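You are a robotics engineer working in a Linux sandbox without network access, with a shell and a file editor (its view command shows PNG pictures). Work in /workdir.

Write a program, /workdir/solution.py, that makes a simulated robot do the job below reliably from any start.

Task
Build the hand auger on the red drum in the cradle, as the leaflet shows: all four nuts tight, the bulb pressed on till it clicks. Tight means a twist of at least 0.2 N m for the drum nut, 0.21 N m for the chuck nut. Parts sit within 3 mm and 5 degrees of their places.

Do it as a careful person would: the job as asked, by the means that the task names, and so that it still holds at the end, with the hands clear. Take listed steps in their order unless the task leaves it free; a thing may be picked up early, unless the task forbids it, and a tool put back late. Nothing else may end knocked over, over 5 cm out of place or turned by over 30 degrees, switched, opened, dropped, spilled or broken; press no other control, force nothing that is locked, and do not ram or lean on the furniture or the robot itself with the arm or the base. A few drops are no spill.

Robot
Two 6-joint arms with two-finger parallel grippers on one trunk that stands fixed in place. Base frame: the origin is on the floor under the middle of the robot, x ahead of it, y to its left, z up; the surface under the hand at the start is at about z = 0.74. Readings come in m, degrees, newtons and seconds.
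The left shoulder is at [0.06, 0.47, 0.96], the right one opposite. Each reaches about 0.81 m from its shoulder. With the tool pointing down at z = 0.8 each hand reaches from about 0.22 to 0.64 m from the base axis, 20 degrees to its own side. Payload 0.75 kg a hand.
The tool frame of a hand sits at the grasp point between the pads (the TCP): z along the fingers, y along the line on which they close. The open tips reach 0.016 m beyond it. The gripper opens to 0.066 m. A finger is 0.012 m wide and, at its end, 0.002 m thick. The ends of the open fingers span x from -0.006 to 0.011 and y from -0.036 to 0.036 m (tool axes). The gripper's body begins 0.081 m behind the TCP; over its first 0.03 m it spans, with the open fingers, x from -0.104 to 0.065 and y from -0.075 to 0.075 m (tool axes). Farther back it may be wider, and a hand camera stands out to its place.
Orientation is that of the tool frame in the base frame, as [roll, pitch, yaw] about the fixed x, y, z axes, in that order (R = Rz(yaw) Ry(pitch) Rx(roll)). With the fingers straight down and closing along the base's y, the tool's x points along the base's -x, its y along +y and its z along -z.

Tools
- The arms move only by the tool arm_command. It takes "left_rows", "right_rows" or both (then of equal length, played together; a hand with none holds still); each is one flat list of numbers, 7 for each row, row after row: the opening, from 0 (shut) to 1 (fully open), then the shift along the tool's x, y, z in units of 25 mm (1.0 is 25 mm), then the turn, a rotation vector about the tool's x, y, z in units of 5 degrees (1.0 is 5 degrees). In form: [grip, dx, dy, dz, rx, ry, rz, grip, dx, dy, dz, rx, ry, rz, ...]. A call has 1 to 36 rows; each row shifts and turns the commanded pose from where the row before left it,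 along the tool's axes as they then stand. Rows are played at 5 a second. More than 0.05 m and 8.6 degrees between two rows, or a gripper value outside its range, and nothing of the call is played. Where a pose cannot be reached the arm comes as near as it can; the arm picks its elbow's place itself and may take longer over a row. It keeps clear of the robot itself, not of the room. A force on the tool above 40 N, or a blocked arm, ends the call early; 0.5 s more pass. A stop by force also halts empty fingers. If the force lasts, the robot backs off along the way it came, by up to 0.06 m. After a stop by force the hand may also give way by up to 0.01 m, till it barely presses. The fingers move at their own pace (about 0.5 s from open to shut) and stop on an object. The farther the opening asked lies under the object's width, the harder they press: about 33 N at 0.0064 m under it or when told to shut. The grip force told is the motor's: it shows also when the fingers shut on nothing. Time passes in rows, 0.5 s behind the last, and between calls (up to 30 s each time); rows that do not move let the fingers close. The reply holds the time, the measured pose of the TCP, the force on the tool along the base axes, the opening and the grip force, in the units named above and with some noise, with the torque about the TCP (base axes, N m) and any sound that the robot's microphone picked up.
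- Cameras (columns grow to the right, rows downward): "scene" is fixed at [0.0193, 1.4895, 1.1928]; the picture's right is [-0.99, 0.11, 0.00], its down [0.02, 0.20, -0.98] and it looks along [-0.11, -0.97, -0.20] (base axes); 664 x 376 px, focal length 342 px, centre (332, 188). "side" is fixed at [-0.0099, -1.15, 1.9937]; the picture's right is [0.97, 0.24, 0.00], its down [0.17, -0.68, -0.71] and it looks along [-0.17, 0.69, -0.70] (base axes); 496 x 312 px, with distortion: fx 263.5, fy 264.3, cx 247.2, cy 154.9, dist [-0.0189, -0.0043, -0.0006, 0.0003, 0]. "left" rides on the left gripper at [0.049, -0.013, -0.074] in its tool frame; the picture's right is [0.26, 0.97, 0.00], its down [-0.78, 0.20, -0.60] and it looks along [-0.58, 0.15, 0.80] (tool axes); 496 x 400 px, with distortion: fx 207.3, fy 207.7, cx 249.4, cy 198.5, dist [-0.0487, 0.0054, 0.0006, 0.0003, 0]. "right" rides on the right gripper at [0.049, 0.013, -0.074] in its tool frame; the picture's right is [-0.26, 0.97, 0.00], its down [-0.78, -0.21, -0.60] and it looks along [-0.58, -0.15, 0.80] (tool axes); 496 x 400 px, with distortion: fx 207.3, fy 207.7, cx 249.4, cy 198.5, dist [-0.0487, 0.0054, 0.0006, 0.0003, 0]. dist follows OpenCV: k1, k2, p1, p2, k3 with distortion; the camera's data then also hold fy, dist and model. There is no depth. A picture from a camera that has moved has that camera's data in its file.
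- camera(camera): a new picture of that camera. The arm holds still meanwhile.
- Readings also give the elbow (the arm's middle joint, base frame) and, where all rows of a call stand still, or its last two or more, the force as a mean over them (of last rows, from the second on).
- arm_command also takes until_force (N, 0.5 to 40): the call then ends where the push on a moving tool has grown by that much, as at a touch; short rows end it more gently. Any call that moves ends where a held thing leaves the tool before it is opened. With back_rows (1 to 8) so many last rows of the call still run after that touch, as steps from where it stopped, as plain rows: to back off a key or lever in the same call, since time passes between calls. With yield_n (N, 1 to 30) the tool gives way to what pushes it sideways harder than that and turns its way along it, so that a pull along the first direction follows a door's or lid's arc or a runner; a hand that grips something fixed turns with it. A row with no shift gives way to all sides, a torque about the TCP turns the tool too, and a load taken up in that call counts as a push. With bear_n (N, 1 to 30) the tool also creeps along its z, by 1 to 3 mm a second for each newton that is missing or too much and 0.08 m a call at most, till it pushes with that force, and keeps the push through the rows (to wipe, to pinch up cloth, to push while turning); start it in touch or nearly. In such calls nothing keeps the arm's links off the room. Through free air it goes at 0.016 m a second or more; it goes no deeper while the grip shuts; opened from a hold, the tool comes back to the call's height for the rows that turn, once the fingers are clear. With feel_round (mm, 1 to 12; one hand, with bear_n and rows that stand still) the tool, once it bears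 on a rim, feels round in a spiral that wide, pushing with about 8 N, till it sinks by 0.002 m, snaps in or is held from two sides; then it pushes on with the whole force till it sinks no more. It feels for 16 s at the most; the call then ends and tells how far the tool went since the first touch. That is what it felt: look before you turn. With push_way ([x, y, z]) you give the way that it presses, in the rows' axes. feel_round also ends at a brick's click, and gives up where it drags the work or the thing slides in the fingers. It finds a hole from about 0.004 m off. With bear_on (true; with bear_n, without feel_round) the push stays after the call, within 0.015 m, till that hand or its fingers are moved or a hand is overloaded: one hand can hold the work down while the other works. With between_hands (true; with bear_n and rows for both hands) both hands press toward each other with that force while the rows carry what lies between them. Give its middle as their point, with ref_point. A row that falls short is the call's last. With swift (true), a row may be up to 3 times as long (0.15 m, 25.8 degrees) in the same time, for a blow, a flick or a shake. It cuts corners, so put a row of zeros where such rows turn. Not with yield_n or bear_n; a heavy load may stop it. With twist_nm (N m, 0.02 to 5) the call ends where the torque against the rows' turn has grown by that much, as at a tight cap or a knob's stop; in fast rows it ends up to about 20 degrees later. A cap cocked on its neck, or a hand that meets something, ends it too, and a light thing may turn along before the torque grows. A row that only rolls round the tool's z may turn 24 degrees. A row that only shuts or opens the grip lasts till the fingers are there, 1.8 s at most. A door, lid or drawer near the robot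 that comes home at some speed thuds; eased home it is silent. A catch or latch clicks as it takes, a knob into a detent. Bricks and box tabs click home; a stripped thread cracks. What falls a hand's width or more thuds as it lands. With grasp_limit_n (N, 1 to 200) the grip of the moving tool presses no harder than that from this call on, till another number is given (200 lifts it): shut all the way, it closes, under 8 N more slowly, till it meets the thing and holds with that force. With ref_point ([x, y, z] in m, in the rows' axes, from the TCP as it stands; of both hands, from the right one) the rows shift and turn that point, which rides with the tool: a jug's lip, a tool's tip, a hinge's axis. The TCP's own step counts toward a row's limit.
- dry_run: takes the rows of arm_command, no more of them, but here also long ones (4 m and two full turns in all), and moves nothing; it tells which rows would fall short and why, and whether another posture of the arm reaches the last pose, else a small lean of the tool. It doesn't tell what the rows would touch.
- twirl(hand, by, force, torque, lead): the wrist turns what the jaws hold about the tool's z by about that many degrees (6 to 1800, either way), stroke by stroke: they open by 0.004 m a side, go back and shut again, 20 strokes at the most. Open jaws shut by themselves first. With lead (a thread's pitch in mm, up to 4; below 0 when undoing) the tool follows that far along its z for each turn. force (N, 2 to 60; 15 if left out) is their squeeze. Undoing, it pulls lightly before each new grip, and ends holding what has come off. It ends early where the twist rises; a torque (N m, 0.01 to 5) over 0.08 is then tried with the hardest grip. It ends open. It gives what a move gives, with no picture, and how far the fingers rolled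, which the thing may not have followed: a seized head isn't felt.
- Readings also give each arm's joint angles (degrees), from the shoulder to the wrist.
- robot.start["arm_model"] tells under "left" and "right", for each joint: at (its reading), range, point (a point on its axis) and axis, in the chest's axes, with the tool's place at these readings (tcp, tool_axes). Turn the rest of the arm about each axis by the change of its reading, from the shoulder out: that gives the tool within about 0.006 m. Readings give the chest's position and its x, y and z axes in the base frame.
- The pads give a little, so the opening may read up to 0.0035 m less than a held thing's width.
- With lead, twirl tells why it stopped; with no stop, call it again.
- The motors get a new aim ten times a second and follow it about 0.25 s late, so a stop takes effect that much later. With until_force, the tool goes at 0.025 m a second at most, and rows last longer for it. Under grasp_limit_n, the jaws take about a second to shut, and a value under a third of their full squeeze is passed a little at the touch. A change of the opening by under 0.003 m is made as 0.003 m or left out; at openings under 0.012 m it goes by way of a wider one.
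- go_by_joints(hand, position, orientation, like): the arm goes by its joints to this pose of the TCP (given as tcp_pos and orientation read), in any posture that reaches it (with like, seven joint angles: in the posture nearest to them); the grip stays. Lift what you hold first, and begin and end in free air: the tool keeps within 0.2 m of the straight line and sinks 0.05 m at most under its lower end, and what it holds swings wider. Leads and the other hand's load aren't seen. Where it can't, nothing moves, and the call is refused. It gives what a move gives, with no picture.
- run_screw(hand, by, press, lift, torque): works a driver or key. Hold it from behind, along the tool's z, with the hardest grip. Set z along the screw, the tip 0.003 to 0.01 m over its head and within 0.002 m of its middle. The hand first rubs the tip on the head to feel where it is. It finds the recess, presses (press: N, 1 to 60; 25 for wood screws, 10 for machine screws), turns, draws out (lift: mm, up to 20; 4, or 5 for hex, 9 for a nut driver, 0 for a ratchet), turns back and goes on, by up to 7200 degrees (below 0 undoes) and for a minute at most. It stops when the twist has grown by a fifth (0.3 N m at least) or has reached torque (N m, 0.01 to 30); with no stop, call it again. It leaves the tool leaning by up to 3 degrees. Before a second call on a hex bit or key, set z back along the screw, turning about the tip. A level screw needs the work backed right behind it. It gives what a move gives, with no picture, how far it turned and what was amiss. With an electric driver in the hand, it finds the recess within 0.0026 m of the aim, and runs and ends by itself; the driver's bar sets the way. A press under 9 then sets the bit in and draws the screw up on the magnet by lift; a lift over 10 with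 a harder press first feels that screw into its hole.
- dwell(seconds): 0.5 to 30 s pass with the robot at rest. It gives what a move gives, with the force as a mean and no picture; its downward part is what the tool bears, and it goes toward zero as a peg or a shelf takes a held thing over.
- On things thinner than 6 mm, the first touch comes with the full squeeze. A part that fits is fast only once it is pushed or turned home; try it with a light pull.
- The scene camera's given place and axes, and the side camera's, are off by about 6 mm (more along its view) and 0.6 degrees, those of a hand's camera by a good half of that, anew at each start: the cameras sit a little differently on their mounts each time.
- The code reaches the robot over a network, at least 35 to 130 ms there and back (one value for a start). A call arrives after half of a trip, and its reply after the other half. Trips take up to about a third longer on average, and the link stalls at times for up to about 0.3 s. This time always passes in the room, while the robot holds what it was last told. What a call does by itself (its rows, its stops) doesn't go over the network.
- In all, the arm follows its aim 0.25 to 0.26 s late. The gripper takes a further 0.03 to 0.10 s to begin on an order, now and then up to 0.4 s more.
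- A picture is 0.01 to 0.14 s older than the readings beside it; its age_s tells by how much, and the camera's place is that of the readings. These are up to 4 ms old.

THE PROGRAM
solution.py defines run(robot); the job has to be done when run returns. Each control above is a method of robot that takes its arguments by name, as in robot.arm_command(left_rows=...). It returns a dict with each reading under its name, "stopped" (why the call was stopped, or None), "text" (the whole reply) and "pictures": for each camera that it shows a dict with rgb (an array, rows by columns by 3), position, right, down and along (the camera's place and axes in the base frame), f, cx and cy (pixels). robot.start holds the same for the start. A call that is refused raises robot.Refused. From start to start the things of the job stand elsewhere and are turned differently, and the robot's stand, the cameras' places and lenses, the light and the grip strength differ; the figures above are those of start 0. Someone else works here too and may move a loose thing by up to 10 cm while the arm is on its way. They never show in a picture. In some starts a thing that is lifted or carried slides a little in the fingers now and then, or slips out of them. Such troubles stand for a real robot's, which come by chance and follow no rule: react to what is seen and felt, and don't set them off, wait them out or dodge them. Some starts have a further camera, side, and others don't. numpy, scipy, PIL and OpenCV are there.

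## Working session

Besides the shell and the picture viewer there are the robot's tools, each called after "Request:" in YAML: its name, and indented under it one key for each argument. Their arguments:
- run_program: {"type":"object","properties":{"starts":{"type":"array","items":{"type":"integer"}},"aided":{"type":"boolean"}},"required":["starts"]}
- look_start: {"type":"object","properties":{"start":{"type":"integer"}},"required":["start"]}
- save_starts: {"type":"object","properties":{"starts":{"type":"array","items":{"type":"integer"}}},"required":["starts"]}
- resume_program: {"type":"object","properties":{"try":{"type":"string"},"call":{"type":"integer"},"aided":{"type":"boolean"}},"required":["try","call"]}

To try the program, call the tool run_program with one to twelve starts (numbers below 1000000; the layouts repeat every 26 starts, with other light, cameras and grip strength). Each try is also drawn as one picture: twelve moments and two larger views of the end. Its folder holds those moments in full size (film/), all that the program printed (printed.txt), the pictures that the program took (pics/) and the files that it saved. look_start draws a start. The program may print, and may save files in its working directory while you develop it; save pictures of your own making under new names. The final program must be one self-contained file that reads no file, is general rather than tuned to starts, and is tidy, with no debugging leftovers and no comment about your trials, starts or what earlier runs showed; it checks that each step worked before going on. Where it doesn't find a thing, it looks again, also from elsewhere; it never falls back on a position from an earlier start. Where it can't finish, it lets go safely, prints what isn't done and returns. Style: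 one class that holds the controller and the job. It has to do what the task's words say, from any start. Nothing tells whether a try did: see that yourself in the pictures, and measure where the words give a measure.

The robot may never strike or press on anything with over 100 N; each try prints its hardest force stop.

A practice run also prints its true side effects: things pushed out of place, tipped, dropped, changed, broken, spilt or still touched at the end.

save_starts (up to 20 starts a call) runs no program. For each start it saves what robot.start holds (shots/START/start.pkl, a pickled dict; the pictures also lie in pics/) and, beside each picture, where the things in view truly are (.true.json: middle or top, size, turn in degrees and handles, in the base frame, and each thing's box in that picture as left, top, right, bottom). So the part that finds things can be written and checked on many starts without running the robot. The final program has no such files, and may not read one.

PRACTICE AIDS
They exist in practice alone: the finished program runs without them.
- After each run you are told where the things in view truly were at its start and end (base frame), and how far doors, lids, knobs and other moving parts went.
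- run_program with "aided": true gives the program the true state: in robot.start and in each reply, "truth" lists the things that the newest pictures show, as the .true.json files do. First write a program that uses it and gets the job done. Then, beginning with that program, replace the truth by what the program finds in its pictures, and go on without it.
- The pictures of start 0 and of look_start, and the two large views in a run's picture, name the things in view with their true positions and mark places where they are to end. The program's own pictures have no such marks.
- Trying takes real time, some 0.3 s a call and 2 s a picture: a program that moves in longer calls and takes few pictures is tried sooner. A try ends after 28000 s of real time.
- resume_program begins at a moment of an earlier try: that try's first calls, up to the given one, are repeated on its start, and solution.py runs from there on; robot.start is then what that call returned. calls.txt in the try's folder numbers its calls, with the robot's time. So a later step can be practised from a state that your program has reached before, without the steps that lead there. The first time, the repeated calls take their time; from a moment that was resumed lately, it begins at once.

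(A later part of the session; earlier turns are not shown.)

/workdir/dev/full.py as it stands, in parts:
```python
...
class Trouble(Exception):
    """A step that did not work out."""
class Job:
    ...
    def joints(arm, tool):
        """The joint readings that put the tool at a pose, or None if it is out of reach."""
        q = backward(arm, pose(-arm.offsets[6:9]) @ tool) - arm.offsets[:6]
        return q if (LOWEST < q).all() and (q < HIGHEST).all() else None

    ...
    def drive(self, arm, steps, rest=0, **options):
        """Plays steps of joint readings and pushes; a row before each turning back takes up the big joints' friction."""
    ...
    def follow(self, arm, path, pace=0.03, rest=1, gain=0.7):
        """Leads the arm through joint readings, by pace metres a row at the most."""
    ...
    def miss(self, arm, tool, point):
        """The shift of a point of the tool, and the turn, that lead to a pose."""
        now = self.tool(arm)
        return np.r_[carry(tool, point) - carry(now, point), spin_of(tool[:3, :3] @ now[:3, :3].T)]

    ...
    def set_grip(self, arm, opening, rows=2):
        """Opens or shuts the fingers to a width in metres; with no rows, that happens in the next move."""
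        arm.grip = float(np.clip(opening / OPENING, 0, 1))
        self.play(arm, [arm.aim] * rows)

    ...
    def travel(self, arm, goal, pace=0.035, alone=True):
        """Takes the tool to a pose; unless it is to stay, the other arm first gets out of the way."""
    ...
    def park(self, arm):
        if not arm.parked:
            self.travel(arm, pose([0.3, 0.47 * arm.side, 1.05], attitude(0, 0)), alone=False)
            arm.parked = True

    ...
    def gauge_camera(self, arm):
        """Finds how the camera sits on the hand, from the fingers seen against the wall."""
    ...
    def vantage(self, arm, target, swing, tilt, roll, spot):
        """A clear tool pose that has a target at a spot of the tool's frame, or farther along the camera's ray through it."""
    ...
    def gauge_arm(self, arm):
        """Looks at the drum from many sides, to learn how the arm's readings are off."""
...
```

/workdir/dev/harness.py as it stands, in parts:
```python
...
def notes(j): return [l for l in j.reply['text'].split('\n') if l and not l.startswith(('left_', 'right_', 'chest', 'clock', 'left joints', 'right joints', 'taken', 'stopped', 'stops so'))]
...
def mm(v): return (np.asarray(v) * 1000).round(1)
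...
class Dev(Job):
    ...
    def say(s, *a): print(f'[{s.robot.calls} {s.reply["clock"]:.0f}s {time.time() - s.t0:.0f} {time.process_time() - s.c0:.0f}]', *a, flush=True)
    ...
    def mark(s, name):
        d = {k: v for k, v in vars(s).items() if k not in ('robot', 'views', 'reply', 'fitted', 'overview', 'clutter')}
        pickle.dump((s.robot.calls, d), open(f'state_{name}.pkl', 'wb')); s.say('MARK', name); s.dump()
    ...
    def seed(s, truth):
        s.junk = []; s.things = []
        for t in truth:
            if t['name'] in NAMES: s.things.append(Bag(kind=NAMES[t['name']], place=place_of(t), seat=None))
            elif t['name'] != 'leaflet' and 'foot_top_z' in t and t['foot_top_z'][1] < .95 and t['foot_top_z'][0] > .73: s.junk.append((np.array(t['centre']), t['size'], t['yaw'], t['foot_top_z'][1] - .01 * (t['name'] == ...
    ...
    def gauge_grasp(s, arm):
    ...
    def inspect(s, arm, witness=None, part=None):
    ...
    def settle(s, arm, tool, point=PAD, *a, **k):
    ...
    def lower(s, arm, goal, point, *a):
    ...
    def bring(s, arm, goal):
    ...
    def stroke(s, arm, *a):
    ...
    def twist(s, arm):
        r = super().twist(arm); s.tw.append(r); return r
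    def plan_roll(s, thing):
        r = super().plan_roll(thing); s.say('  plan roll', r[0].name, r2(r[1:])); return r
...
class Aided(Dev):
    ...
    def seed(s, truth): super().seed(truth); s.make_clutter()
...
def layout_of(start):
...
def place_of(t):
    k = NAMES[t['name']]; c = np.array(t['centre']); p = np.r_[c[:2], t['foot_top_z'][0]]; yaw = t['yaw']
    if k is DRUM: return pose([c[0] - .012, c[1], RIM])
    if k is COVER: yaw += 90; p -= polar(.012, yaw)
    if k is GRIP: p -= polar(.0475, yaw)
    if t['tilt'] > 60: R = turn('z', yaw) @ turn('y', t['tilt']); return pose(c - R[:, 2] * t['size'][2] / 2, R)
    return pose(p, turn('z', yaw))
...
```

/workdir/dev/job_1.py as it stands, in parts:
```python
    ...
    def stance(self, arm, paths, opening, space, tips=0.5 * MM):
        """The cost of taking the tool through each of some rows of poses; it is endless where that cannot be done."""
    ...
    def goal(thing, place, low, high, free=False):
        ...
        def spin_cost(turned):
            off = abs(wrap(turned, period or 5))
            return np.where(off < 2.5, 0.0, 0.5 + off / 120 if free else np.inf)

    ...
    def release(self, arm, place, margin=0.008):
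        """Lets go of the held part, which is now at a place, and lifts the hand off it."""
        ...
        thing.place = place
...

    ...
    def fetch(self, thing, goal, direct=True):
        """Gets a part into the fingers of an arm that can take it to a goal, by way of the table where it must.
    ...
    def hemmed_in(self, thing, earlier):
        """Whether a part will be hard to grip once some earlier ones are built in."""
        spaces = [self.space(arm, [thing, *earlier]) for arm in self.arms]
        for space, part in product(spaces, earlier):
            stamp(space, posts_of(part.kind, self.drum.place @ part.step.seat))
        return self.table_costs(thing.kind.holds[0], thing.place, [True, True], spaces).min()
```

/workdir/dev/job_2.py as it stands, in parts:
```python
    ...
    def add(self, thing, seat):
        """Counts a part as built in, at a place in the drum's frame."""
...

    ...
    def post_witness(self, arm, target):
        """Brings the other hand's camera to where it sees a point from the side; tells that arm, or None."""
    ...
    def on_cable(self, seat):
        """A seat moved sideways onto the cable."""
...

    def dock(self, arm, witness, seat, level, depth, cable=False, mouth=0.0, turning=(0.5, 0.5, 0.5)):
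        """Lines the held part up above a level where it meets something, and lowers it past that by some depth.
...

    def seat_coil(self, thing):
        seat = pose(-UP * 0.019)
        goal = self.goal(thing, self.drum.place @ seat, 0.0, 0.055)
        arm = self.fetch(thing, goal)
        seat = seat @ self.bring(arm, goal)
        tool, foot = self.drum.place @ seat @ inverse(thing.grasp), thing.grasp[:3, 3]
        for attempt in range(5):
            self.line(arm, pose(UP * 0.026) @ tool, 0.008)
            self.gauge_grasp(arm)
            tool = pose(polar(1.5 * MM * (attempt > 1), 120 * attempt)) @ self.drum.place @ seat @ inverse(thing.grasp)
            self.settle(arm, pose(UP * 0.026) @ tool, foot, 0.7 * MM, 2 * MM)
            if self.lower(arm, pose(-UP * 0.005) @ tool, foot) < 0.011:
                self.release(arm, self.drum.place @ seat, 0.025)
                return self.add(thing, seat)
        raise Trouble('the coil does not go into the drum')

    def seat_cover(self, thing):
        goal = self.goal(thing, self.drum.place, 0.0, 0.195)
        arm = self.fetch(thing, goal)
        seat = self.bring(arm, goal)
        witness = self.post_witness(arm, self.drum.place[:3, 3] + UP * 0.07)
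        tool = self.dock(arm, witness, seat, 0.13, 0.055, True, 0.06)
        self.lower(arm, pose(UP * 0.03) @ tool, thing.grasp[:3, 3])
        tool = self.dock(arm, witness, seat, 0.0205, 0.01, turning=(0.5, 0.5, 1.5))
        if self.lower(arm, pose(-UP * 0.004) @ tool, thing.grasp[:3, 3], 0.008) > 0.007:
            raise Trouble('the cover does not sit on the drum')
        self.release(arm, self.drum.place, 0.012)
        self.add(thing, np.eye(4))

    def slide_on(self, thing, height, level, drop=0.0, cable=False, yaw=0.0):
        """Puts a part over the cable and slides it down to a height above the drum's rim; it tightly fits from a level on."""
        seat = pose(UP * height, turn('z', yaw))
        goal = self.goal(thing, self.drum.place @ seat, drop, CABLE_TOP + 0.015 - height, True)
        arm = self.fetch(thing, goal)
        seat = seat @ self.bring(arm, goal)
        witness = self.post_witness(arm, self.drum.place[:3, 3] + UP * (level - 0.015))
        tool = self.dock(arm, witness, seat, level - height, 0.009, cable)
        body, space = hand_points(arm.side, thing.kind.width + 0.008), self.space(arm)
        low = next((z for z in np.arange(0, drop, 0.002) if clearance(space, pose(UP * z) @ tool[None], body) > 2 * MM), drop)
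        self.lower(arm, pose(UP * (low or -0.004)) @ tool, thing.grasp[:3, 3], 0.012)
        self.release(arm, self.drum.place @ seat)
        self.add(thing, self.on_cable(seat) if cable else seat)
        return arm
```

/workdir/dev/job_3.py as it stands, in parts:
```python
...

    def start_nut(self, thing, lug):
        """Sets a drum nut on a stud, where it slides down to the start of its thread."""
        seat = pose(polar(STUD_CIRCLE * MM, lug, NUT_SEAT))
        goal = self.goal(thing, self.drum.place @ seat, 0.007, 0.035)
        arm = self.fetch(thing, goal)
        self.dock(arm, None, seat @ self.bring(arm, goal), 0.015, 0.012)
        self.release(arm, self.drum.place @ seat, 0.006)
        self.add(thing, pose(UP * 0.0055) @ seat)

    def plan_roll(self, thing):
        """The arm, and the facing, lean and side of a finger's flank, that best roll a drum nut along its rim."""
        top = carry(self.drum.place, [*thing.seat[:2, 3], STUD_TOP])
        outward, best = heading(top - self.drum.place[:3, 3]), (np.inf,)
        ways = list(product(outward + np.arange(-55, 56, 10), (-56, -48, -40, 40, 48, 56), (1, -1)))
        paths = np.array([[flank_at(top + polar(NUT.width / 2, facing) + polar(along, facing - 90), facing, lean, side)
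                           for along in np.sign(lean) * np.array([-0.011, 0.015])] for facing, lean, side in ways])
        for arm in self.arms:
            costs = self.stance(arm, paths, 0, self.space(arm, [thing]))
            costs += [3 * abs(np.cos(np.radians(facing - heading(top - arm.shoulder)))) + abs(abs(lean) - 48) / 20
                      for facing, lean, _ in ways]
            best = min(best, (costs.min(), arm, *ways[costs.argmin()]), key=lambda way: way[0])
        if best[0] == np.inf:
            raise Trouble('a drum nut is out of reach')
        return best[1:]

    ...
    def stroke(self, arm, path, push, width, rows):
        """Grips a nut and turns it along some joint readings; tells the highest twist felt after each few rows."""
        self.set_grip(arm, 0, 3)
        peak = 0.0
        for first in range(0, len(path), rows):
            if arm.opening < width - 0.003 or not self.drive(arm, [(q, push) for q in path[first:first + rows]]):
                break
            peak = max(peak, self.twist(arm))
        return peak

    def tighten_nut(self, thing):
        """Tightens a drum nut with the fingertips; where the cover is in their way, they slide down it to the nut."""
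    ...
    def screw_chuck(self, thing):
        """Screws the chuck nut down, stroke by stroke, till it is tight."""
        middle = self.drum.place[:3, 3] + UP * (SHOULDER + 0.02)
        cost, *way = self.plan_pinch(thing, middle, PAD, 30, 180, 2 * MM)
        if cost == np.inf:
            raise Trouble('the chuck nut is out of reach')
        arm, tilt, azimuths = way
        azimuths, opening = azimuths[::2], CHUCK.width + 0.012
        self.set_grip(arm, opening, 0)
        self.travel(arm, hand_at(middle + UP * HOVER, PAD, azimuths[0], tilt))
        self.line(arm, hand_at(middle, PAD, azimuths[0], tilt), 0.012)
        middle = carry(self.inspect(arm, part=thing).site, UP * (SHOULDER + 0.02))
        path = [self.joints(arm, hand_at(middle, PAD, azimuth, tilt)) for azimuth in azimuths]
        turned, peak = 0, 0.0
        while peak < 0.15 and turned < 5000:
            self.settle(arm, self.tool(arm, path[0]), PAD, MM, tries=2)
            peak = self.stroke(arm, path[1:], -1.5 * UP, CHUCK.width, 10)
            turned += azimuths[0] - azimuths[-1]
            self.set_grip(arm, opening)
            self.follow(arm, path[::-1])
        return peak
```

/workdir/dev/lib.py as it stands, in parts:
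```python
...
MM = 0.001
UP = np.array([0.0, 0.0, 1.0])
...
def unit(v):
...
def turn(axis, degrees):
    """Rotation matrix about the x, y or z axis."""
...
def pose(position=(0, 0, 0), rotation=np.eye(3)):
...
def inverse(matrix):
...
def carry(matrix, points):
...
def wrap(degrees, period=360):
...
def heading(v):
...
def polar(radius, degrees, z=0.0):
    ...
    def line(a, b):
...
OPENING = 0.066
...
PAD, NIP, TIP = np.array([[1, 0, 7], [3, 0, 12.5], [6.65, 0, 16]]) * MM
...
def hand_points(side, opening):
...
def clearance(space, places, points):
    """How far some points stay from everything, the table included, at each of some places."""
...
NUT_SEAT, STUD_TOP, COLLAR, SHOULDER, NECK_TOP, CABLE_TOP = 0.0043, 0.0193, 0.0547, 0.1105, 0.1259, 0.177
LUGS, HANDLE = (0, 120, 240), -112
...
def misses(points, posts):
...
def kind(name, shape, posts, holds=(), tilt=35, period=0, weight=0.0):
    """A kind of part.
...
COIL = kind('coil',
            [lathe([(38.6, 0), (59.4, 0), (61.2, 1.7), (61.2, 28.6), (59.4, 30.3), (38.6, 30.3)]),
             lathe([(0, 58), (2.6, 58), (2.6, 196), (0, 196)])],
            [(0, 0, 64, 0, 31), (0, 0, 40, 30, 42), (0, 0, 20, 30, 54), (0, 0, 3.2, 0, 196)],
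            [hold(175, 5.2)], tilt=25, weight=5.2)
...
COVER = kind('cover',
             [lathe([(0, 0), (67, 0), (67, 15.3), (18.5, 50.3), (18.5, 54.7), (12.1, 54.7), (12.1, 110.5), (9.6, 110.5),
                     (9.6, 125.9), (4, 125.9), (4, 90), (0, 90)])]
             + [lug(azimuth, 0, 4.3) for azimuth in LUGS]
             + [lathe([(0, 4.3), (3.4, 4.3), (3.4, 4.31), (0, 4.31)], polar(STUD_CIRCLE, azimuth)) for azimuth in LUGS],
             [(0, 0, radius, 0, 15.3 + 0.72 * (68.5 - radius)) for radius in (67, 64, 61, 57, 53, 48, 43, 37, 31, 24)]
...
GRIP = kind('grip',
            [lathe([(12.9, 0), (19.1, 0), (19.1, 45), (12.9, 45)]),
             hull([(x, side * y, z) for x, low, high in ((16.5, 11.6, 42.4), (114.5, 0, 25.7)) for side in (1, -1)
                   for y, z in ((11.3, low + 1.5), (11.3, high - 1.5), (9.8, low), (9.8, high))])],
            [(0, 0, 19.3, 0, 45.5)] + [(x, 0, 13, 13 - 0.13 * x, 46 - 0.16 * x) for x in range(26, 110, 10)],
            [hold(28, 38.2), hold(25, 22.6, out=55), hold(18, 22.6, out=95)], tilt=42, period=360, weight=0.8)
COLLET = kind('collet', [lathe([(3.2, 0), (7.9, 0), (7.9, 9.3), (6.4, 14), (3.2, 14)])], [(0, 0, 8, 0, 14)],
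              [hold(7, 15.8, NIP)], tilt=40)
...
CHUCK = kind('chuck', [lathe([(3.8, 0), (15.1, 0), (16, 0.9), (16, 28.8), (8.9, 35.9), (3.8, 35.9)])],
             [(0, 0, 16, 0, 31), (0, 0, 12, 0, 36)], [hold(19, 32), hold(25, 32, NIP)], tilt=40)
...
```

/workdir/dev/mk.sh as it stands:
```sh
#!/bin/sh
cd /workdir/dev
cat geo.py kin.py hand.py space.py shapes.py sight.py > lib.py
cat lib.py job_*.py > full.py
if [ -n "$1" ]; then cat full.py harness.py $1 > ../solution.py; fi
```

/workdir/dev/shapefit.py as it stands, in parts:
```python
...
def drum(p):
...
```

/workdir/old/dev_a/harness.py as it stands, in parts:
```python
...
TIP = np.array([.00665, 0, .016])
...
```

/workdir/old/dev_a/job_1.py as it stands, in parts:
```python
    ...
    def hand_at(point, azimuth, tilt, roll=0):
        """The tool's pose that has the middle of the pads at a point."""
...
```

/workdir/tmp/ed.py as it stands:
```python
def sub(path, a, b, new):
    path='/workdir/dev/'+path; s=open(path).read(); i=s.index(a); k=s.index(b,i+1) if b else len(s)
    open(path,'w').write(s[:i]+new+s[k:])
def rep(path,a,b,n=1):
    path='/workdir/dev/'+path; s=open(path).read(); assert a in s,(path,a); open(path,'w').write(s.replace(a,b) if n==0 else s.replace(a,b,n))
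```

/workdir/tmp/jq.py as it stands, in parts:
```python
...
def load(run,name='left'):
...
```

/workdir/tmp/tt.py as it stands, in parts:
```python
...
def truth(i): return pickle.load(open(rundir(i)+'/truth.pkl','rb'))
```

View /workdir/tmp/v.png

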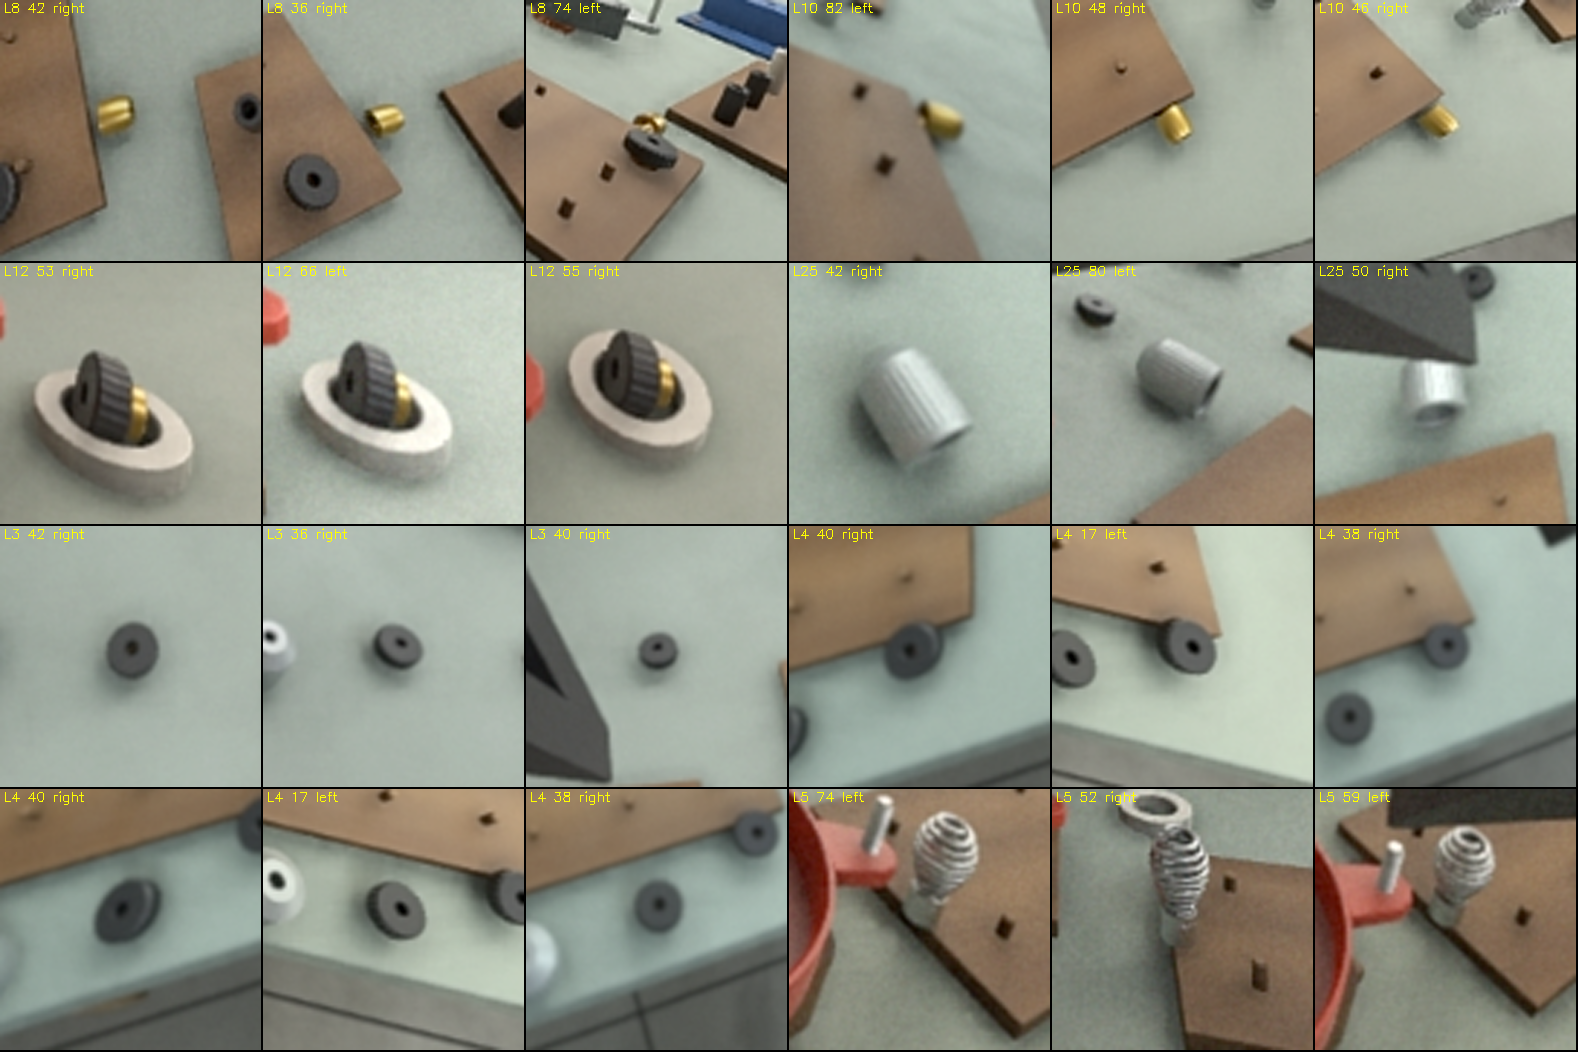

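```bash
cd /workdir && python3 - <<'E'
import sys; sys.path.insert(0,'/workdir/tmp')
from ed import *
rep('harness.py',"R = turn('z', yaw) @ turn('y', t['tilt']); return","R = max((turn('z', yaw) @ turn('x', s * t['tilt']) for s in (1, -1)), key=lambda R: R[:2, 2] @ ((-1, -1) if k is COLLET else (1, 1))); return")
rep('job_3.py',"np.arange(-55, 56, 10), (-56, -48, -40, 40, 48, 56)","np.arange(-60, 61, 5), (-56, -52, -48, -44, -40, 40, 44, 48, 52, 56)")
rep('job_1.py',"0.5 + off / 120 if free","1 + off / 80 if free")
sub('job_2.py','    def seat_coil(','        tool, foot','''    def target(self, thing):
        """The goal of a part on the drum."""
        step = thing.step
        return self.goal(thing, self.drum.place @ step.seat, step.low, step.high, thing.kind is GRIP)

    def present(self, thing):
        """Fetches a part and holds it above its seat; tells the arm, and the seat turned as the part is."""
        goal = self.target(thing)
        arm = self.fetch(thing, goal)
        return arm, thing.step.seat @ self.bring(arm, goal)

    def seat_coil(self, thing):
        arm, seat = self.present(thing)
''')
rep('job_2.py','''        goal = self.goal(thing, self.drum.place, 0.0, 0.195)
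        arm = self.fetch(thing, goal)
        seat = self.bring(arm, goal)
''','''        arm, seat = self.present(thing)
''')
sub('job_2.py','    def slide_on(',None,'''    def slide_on(self, thing, level, cable=False):
        """Puts a part over the cable and slides it down to its seat; it fits tightly from a level above the drum's rim on."""
        arm, seat = self.present(thing)
        witness = self.post_witness(arm, self.drum.place[:3, 3] + UP * (level - 0.015))
        tool = self.dock(arm, witness, seat, level - seat[2, 3], 0.009, cable)
        body, space = hand_points(arm.side, thing.kind.width + 0.008), self.space(arm)
        heights = np.arange(0, thing.step.low, 0.002)
        low = next((z for z in heights if clearance(space, pose(UP * z) @ tool[None], body) > 2 * MM), thing.step.low)
        self.lower(arm, pose(UP * (low or -0.004)) @ tool, thing.grasp[:3, 3], 0.012)
        place = self.tool(arm) @ thing.grasp
        self.release(arm, self.drum.place @ seat)
        self.add(thing, self.on_cable(seat) if cable else seat)
        return arm

    def swing_handle(self, thing):
        """Pushes the pistol grip's handle round with the shut fingers till it points as in the leaflet."""
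        for _ in range(6):
            arm = self.view_work(thing)
            now = heading(thing.seat[:3, 0])
            if abs(wrap(HANDLE - now)) < 2.5:
                return
            best = (np.inf,)
            for arm, swing, tilt, sweep in product(self.arms, (-30, 0, 30), (10, 25, 40, 50), (wrap(HANDLE - now), (HANDLE - now) % 360)):
                behind = now - np.sign(sweep) * 11.5
                angles = np.linspace(behind - np.sign(sweep) * 7, behind + np.clip(sweep, -100, 100), 3 + int(min(abs(sweep), 100) / 5))
                azimuth = heading(self.drum.place[:3, 3] - arm.shoulder) + swing
                path = np.array([hand_at(carry(self.drum.place, polar(0.085, angle, thing.seat[2, 3] + 0.024)), TIP, azimuth, tilt)
                                 for angle in angles])
                cost = self.stance(arm, path[None], 0, self.space(arm, [thing]))[0] + abs(sweep) / 100 + tilt / 50
                if misses(carry(inverse(thing.place) @ path[0], hand_points(arm.side, 0)), GRIP.posts):
                    best = min(best, (cost, arm, path, np.clip(sweep, -100, 100)), key=lambda way: way[0])
            if best[0] == np.inf:
                break
            _, arm, path, sweep = best
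            self.set_grip(arm, 0, 0)
            self.travel(arm, pose(UP * 0.025) @ path[0])
            self.line(arm, path[0], 0.01)
            self.settle(arm, path[0], TIP, MM, tries=2)
            self.follow(arm, [self.joints(arm, tool) for tool in path[1:]], 0.008)
            self.line(arm, pose(UP * 0.025 + 0.004 * unit((path[-2] - path[-1])[:3, 3])) @ self.tool(arm), 0.012)
            self.add(thing, thing.seat @ pose(rotation=turn('z', sweep)))
        raise Trouble('the pistol grip does not point as in the leaflet')

    def view_work(self, thing):
        """Looks at a part that has been put on and fits its seat."""
        arm = min(self.arms, key=lambda arm: np.linalg.norm(arm.shoulder - thing.place[:3, 3]) + 0.1 * arm.parked)
        self.set_grip(arm, OPENING, 0)
        for swing, tilt in product((0, 20, -20), (35, 50)):
            tool = self.vantage(arm, thing.place[:3, 3], swing, tilt, 0, np.array([-0.02, 0, 0.1]))
            if tool is not None:
                self.travel(arm, tool)
                return self.inspect(arm, part=thing)
        raise Trouble(f'the {thing.kind.name} cannot be looked at')

    def press_bulb(self, thing):
        """Sets the bulb on the cable's end and pushes harder and harder till it clicks."""
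        arm, seat = self.present(thing)
        witness = self.post_witness(arm, self.drum.place[:3, 3] + UP * (CABLE_TOP - 0.02))
        tool = self.dock(arm, witness, seat, CABLE_TOP - seat[2, 3], 0.006, True)
        for force in range(4, 33, 4):
            q = self.joints(arm, pose(UP * (-self.miss(arm, tool, PAD)[2] - 0.5 * MM)) @ tool)
            self.drive(arm, [(q, -UP * (force - 2)), (q, -UP * force)], 2)
            self.say('   push', force, mm(self.miss(arm, tool, thing.grasp[:3, 3])[:3]), self.reply[arm.name + '_force'], notes(self))
            if 'click' in self.reply['text']:
                break
        self.drive(arm, [(arm.q, -UP * force * share) for share in (0.6, 0.3, 0)])
        self.gauge_grasp(arm)
        self.release(arm, self.drum.place @ seat)
        self.add(thing, self.on_cable(seat))
''')
sub('job_3.py','    def start_nut(','    def plan_roll','''    def start_nut(self, thing):
        """Sets a drum nut on its stud, where it slides down to the start of its thread."""
        arm, seat = self.present(thing)
        self.dock(arm, None, seat, 0.015, 0.012)
        self.release(arm, self.drum.place @ seat, 0.006)
        self.add(thing, pose(UP * 0.0055) @ thing.step.seat)

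''')
rep('job_3.py','peak = self.stroke(arm, path[1:], -1.5 * UP, CHUCK.width, 10)','peak = self.stroke(arm, path[1:], -1.5 * UP, CHUCK.width, 3)')
rep('job_3.py','''            self.drive(arm, [(q, push) for q in path[first:first + rows]]):
                break
            peak = max(peak, self.twist(arm))
'''.strip(' '),'''self.drive(arm, [(q, push) for q in path[first:first + rows]]):
                break
            peak = max(peak, self.twist(arm))
            if peak > 0.35:
                break
''')
rep('job_3.py','while peak < 0.15 and turned < 5000','while peak < 0.3 and turned < 3500')
rep('job_3.py',"            self.follow(arm, path[::-1])\n","            self.follow(arm, [q for q in path if wrap(heading(self.tool(arm, q)[:3, 1]) - heading(self.tool(arm)[:3, 1])) > 0][::-1] or path[:1])\n            self.inspect(arm, part=thing)\n")
open('/workdir/dev/job_1.py','a').write('')
rep('job_1.py',"[True, True], spaces).min()\n","""[True, True], spaces).min() > 4

    def gather(self):
        \"\"\"Moves the small parts that will be hard to get at later to better places, as far as that can be done now.\"\"\"
        loose = [thing for thing in self.parts if thing.seat is None]
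        for k, thing in enumerate(loose):
            if thing.kind is not COIL and thing.kind is not COVER and self.hemmed_in(thing, loose[:k]):
                try:
                    self.fetch(thing, self.target(thing), False)
                except Trouble as trouble:
                    self.say(trouble)
""")
E
cat > dev/e13.py <<'E'
def begin(robot): return Aided(robot)
def calibrate(j):
    L,R=j.arms; j.park(R); j.robot.tag='cam'
    for a in (L,R): j.gauge_camera(a)
    j.seed(pickle.load(open([d for d in sorted(glob.glob(f'/workdir/runs/04[345]_start{layout_of(j.robot.start)}/truth.pkl'))][-1],'rb'))); j.robot.tag='gauge'
    for a in (R,L): j.gauge_arm(a)
    j.mark('gauged')
def attempt(j,name,f,*a):
    import traceback
    j.robot.tag=name; j.say('=====',name)
    try: f(*a)
    except Exception:
        traceback.print_exc(file=sys.stdout); raise
    j.mark(name)
def main(j):
    calibrate(j); coil,cover,n0,n1,n2,ring,grip,collet,chuck,bulb=j.parts
    attempt(j,'gather',j.gather)
    attempt(j,'coil',j.seat_coil,coil)
    attempt(j,'cover',j.seat_cover,cover); j.view_work(cover)
    attempt(j,'ring',j.slide_on,ring,NECK_TOP); j.view_work(ring)
    attempt(j,'grip',j.slide_on,grip,NECK_TOP)
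    attempt(j,'handle',j.swing_handle,grip)
    attempt(j,'collet',j.slide_on,collet,CABLE_TOP,True); j.view_work(collet)
    attempt(j,'chuck',j.slide_on,chuck,CABLE_TOP-.03); j.view_work(chuck)
    attempt(j,'screw',j.screw_chuck,chuck)
    attempt(j,'bulb',j.press_bulb,bulb); j.view_work(bulb)
E
dev/mk.sh e13.py; python3 -c "import solution"
```

```text
(no output)
```

Request:
run_program:
  starts: [0,7,13,15,18,20]
  aided: true

```text
start 0: the program ran to its end; ended at 338 s after 189 calls; force stops 0; side effects: ha grip on the floor; picture: runs/046_start0/film.png
truly, at the start (base frame, m): cable coil middle [0.625, 0.358, 0.838], turned -96.0 degrees; drum cover middle [0.421, 0.311, 0.804], turned -60.0 degrees; thrust ring middle [0.614, 0.204, 0.744], turned 58.0 degrees; pistol grip middle [0.591, -0.093, 0.763], turned 2.0 degrees; cable collet middle [0.393, 0.027, 0.747], turned 149.0 degrees; drum nut middle [0.321, -0.046, 0.747], turned -125.0 degrees; drum nut middle [0.661, -0.163, 0.747], turned 102.0 degrees; drum nut middle [0.53, -0.211, 0.747], turned -40.0 degrees; chuck nut middle [0.319, -0.193, 0.758], turned 10.0 degrees; auger bulb middle [0.412, -0.236, 0.763], turned 11.0 degrees; auger parts board middle [0.4, -0.115, 0.749], turned -90.0 degrees; auger drum middle [0.538, 0.1, 0.787], turned -90.0 degrees; thick washer middle [0.407, -0.319, 0.758], turned -90.0 degrees; thick washer middle [0.407, -0.373, 0.758], turned -90.0 degrees; sleeve board middle [0.435, -0.4, 0.751], turned -90.0 degrees; thumb nut middle [0.407, -0.427, 0.756], turned -90.0 degrees
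truly, at the end (base frame, m): cable coil middle [0.525, 0.1, 0.882], turned -124.0 degrees; drum cover middle [0.519, 0.09, 0.866], turned 150.0 degrees; thrust ring middle [0.525, 0.101, 0.862], turned 116.0 degrees; pistol grip middle [0.465, 0.241, 0.016], turned -97.0 degrees; cable collet middle [0.393, 0.027, 0.747], turned 149.0 degrees; drum nut middle [0.321, -0.046, 0.747], turned -125.0 degrees; drum nut middle [0.661, -0.163, 0.747], turned 102.0 degrees; drum nut middle [0.53, -0.211, 0.747], turned -40.0 degrees; chuck nut middle [0.319, -0.193, 0.758], turned 10.0 degrees; auger bulb middle [0.412, -0.236, 0.763], turned 11.0 degrees; thumb nut middle [0.407, -0.481, 0.756], turned -90.0 degrees; thumb nut middle [0.407, -0.427, 0.756], turned -90.0 degrees; thick washer middle [0.407, -0.373, 0.758], turned -90.0 degrees; long sleeve middle [0.467, -0.481, 0.766], turned -90.0 degrees; long sleeve middle [0.467, -0.427, 0.766], turned -90.0 degrees; sleeve board middle [0.435, -0.4, 0.751], turned -90.0 degrees
truly, parts that move: light switch rocker turns from -7 (shut) to 7 (open) degrees: 7 at the start, 7 to 7 on the way, 7 at the end
CRASH

start 7: the program ran to its end; ended at 937 s after 507 calls; force stops 1, the hardest at 42 N; side effects: ha chuck is still touched; ha head is still touched; picture: runs/046_start7/film.png
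truly, at the start (base frame, m): cable coil middle [0.584, 0.302, 0.838], turned -114.0 degrees; drum cover middle [0.369, 0.315, 0.804], turned -64.0 degrees; thrust ring middle [0.627, 0.087, 0.744], turned -46.0 degrees; pistol grip middle [0.565, -0.082, 0.763], turned 92.0 degrees; cable collet middle [0.361, 0.058, 0.747], turned -170.0 degrees; drum nut middle [0.308, 0.137, 0.747], turned -114.0 degrees; drum nut middle [0.656, -0.111, 0.747], turned -77.0 degrees; drum nut middle [0.465, -0.065, 0.747], turned -10.0 degrees; chuck nut middle [0.312, -0.055, 0.767], turned 33.0 degrees; auger bulb middle [0.345, 0.005, 0.763], turned 177.0 degrees; auger parts board middle [0.348, -0.129, 0.749], turned -91.0 degrees; thick washer middle [0.357, -0.319, 0.758], turned -90.0 degrees; short sleeve middle [0.417, -0.319, 0.762], turned -90.0 degrees; auger drum middle [0.487, 0.1, 0.787], turned -90.0 degrees; thick washer middle [0.357, -0.373, 0.758], turned -90.0 degrees; short sleeve middle [0.417, -0.373, 0.762], turned -90.0 degrees
truly, at the end (base frame, m): cable coil middle [0.476, 0.099, 0.882], turned -142.0 degrees; drum cover middle [0.47, 0.11, 0.866], turned 28.0 degrees; thrust ring middle [0.476, 0.099, 0.863], turned -2.0 degrees; pistol grip middle [0.455, 0.056, 0.889], turned -116.0 degrees; drum nut middle [0.656, -0.111, 0.747], turned -77.0 degrees; chuck nut middle [0.476, 0.099, 0.932], turned -115.0 degrees; auger bulb middle [0.477, 0.099, 0.994], turned 94.0 degrees; auger drum middle [0.487, 0.099, 0.787], turned -92.0 degrees; auger parts board middle [0.348, -0.129, 0.749], turned -91.0 degrees; leaflet middle [0.782, 0.222, 0.873], turned -90.0 degrees; short sleeve middle [0.417, -0.319, 0.762], turned -90.0 degrees; thick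 washer middle [0.357, -0.319, 0.758], turned -90.0 degrees
CRASH

start 13: the program ran to its end; ended at 163 s after 98 calls; force stops 0; side effects: none; picture: runs/046_start13/film.png
truly, at the start (base frame, m): cable coil middle [0.579, 0.308, 0.838], turned 152.0 degrees; drum cover middle [0.357, 0.276, 0.804], turned -175.0 degrees; thrust ring middle [0.303, 0.036, 0.744], turned -62.0 degrees; pistol grip middle [0.623, -0.241, 0.763], turned 163.0 degrees; cable collet middle [0.369, 0.023, 0.747], turned 172.0 degrees; drum nut middle [0.464, -0.152, 0.756], turned -167.0 degrees; drum nut middle [0.498, -0.315, 0.747], turned -84.0 degrees; drum nut middle [0.602, -0.102, 0.747], turned 47.0 degrees; chuck nut middle [0.291, -0.266, 0.758], turned -160.0 degrees; auger bulb middle [0.307, -0.178, 0.763], turned -119.0 degrees; auger parts board middle [0.41, -0.172, 0.749], turned -87.0 degrees; auger drum middle [0.488, 0.05, 0.787], turned -90.0 degrees; short sleeve middle [0.417, -0.369, 0.762], turned -90.0 degrees; thick washer middle [0.357, -0.369, 0.758], turned -90.0 degrees; short sleeve middle [0.417, -0.423, 0.762], turned -90.0 degrees; thick washer middle [0.357, -0.423, 0.758], turned -90.0 degrees
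truly, at the end (base frame, m): cable coil middle [0.579, 0.308, 0.838], turned 152.0 degrees; drum cover middle [0.357, 0.276, 0.804], turned -175.0 degrees; thrust ring middle [0.303, 0.036, 0.744], turned -62.0 degrees; pistol grip middle [0.623, -0.241, 0.763], turned 163.0 degrees; drum nut middle [0.464, -0.152, 0.756], turned -167.0 degrees; drum nut middle [0.498, -0.315, 0.747], turned -84.0 degrees; drum nut middle [0.602, -0.102, 0.747], turned 47.0 degrees; chuck nut middle [0.291, -0.266, 0.758], turned -160.0 degrees; auger bulb middle [0.307, -0.178, 0.763], turned -119.0 degrees; thumb nut middle [0.357, -0.477, 0.756], turned -90.0 degrees; thick washer middle [0.357, -0.423, 0.758], turned -90.0 degrees; thumb nut middle [0.357, -0.531, 0.756], turned -90.0 degrees; long sleeve middle [0.417, -0.477, 0.766], turned -90.0 degrees; thick washer middle [0.357, -0.369, 0.758], turned -90.0 degrees; short sleeve middle [0.417, -0.423, 0.762], turned -90.0 degrees; long sleeve middle [0.417, -0.531, 0.766], turned -90.0 degrees
CRASH

start 15: the program ran to its end; ended at 570 s after 299 calls; force stops 0; side effects: none; picture: runs/046_start15/film.png
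truly, at the start (base frame, m): cable coil middle [0.575, 0.281, 0.838], turned -178.0 degrees; drum cover middle [0.356, 0.376, 0.804], turned -110.0 degrees; thrust ring middle [0.534, -0.085, 0.744], turned 137.0 degrees; pistol grip middle [0.699, -0.129, 0.763], turned -123.0 degrees; cable collet middle [0.562, -0.208, 0.747], turned 60.0 degrees; drum nut middle [0.374, 0.076, 0.747], turned 154.0 degrees; drum nut middle [0.325, 0.105, 0.747], turned 7.0 degrees; chuck nut middle [0.366, 0.164, 0.758], turned 101.0 degrees; auger bulb middle [0.613, 0.062, 0.763], turned 119.0 degrees; auger parts board middle [0.35, -0.115, 0.749], turned -90.0 degrees; short sleeve middle [0.417, -0.319, 0.762], turned -90.0 degrees; thick washer middle [0.357, -0.319, 0.758], turned -90.0 degrees; short sleeve middle [0.417, -0.373, 0.762], turned -90.0 degrees; thick washer middle [0.357, -0.373, 0.758], turned -90.0 degrees; sleeve board middle [0.385, -0.4, 0.751], turned -90.0 degrees; long sleeve middle [0.417, -0.427, 0.766], turned -90.0 degrees
truly, at the end (base frame, m): cable coil middle [0.473, 0.099, 0.882], turned 165.0 degrees; drum cover middle [0.468, 0.089, 0.866], turned 150.0 degrees; thrust ring middle [0.475, 0.101, 0.862], turned 86.0 degrees; pistol grip middle [0.457, 0.056, 0.889], turned -111.0 degrees; drum nut middle [0.528, -0.021, 0.747], turned -12.0 degrees; chuck nut middle [0.366, 0.164, 0.758], turned 101.0 degrees; auger bulb middle [0.661, -0.002, 0.75], turned 60.0 degrees; auger drum middle [0.487, 0.101, 0.787], turned -90.0 degrees; auger parts board middle [0.35, -0.115, 0.749], turned -90.0 degrees; thumb nut middle [0.357, -0.481, 0.756], turned -90.0 degrees; thumb nut middle [0.357, -0.427, 0.756], turned -90.0 degrees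; long sleeve middle [0.417, -0.481, 0.766], turned -90.0 degrees; long sleeve middle [0.417, -0.427, 0.766], turned -90.0 degrees; thick washer middle [0.357, -0.373, 0.758], turned -90.0 degrees; sleeve board middle [0.385, -0.4, 0.751], turned -90.0 degrees; short sleeve middle [0.417, -0.373, 0.762], turned -90.0 degrees
truly, parts that move: light switch rocker turns from -7 (shut) to 7 (open) degrees: 7 at the start, 7 to 7 on the way, 7 at the end
CRASH

start 18: the program ran to its end; ended at 990 s after 541 calls; force stops 3, the hardest at 51 N; side effects: ha head is still touched; picture: runs/046_start18/film.png
truly, at the start (base frame, m): cable coil middle [0.563, 0.362, 0.838], turned 3.0 degrees; drum cover middle [0.373, 0.396, 0.804], turned 12.0 degrees; thrust ring middle [0.339, 0.218, 0.744], turned 156.0 degrees; pistol grip middle [0.613, 0.206, 0.763], turned 93.0 degrees; cable collet middle [0.567, -0.027, 0.747], turned 127.0 degrees; drum nut middle [0.278, 0.06, 0.747], turned 45.0 degrees; drum nut middle [0.353, -0.194, 0.747], turned 109.0 degrees; chuck nut middle [0.519, 0.012, 0.758], turned 9.0 degrees; auger bulb middle [0.27, -0.088, 0.763], turned -151.0 degrees; auger parts board middle [0.35, -0.065, 0.749], turned -90.0 degrees; thick washer middle [0.357, -0.269, 0.758], turned -90.0 degrees; short sleeve middle [0.417, -0.269, 0.762], turned -90.0 degrees; thick washer middle [0.357, -0.323, 0.758], turned -90.0 degrees; auger drum middle [0.487, 0.15, 0.787], turned -90.0 degrees; short sleeve middle [0.417, -0.323, 0.762], turned -90.0 degrees; sleeve board middle [0.385, -0.35, 0.751], turned -90.0 degrees
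truly, at the end (base frame, m): cable coil middle [0.476, 0.148, 0.882], turned -27.0 degrees; drum cover middle [0.469, 0.138, 0.866], turned 148.0 degrees; thrust ring middle [0.476, 0.149, 0.863], turned -36.0 degrees; pistol grip middle [0.46, 0.104, 0.889], turned -110.0 degrees; chuck nut middle [0.476, 0.149, 0.933], turned -121.0 degrees; auger bulb middle [0.435, 0.178, 0.849], turned -61.0 degrees; auger drum middle [0.488, 0.149, 0.787], turned -92.0 degrees; auger parts board middle [0.35, -0.065, 0.749], turned -90.0 degrees; leaflet middle [0.772, 0.125, 0.873], turned -90.0 degrees; short sleeve middle [0.417, -0.269, 0.762], turned -90.0 degrees; thick washer middle [0.357, -0.269, 0.758], turned -90.0 degrees
truly, parts that move: light switch rocker turns from -7 (shut) to 7 (open) degrees: 7 at the start, 7 to 7 on the way, 7 at the end
CRASH

start 20: the program ran to its end; ended at 441 s after 245 calls; force stops 1, the hardest at 40 N; side effects: none; picture: runs/046_start20/film.png
truly, at the start (base frame, m): cable coil middle [0.542, 0.186, 0.838], turned -123.0 degrees; drum cover middle [0.338, 0.22, 0.804], turned 6.0 degrees; thrust ring middle [0.578, -0.315, 0.744], turned 42.0 degrees; pistol grip middle [0.513, -0.165, 0.763], turned -52.0 degrees; cable collet middle [0.702, -0.265, 0.747], turned -38.0 degrees; drum nut middle [0.425, -0.172, 0.747], turned -159.0 degrees; drum nut middle [0.391, -0.332, 0.747], turned 102.0 degrees; drum nut middle [0.352, 0.064, 0.747], turned 71.0 degrees; chuck nut middle [0.283, -0.344, 0.758], turned -99.0 degrees; auger bulb middle [0.322, -0.073, 0.763], turned 18.0 degrees; auger drum middle [0.488, 0.0, 0.787], turned -90.0 degrees; short sleeve middle [0.417, -0.419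, 0.762], turned -90.0 degrees; thick washer middle [0.357, -0.419, 0.758], turned -90.0 degrees; short sleeve middle [0.417, -0.473, 0.762], turned -90.0 degrees; thick washer middle [0.357, -0.473, 0.758], turned -90.0 degrees; long sleeve middle [0.417, -0.527, 0.766], turned -90.0 degrees
truly, at the end (base frame, m): cable coil middle [0.474, -0.002, 0.882], turned -140.0 degrees; drum cover middle [0.468, -0.012, 0.866], turned 150.0 degrees; thrust ring middle [0.475, -0.001, 0.862], turned -30.0 degrees; pistol grip middle [0.457, -0.045, 0.889], turned -112.0 degrees; cable collet middle [0.474, -0.003, 0.937], turned -11.0 degrees; drum nut middle [0.425, -0.172, 0.747], turned -159.0 degrees; drum nut middle [0.391, -0.332, 0.747], turned 102.0 degrees; drum nut middle [0.352, 0.064, 0.747], turned 71.0 degrees; chuck nut middle [0.283, -0.344, 0.758], turned -99.0 degrees; auger bulb middle [0.322, -0.073, 0.763], turned 18.0 degrees; thick washer middle [0.357, -0.473, 0.758], turned -90.0 degrees; thick washer middle [0.357, -0.419, 0.758], turned -90.0 degrees; thumb nut middle [0.357, -0.527, 0.756], turned -90.0 degrees; thumb nut middle [0.357, -0.581, 0.756], turned -90.0 degrees; sleeve board middle [0.385, -0.5, 0.751], turned -90.0 degrees
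CRASH
```

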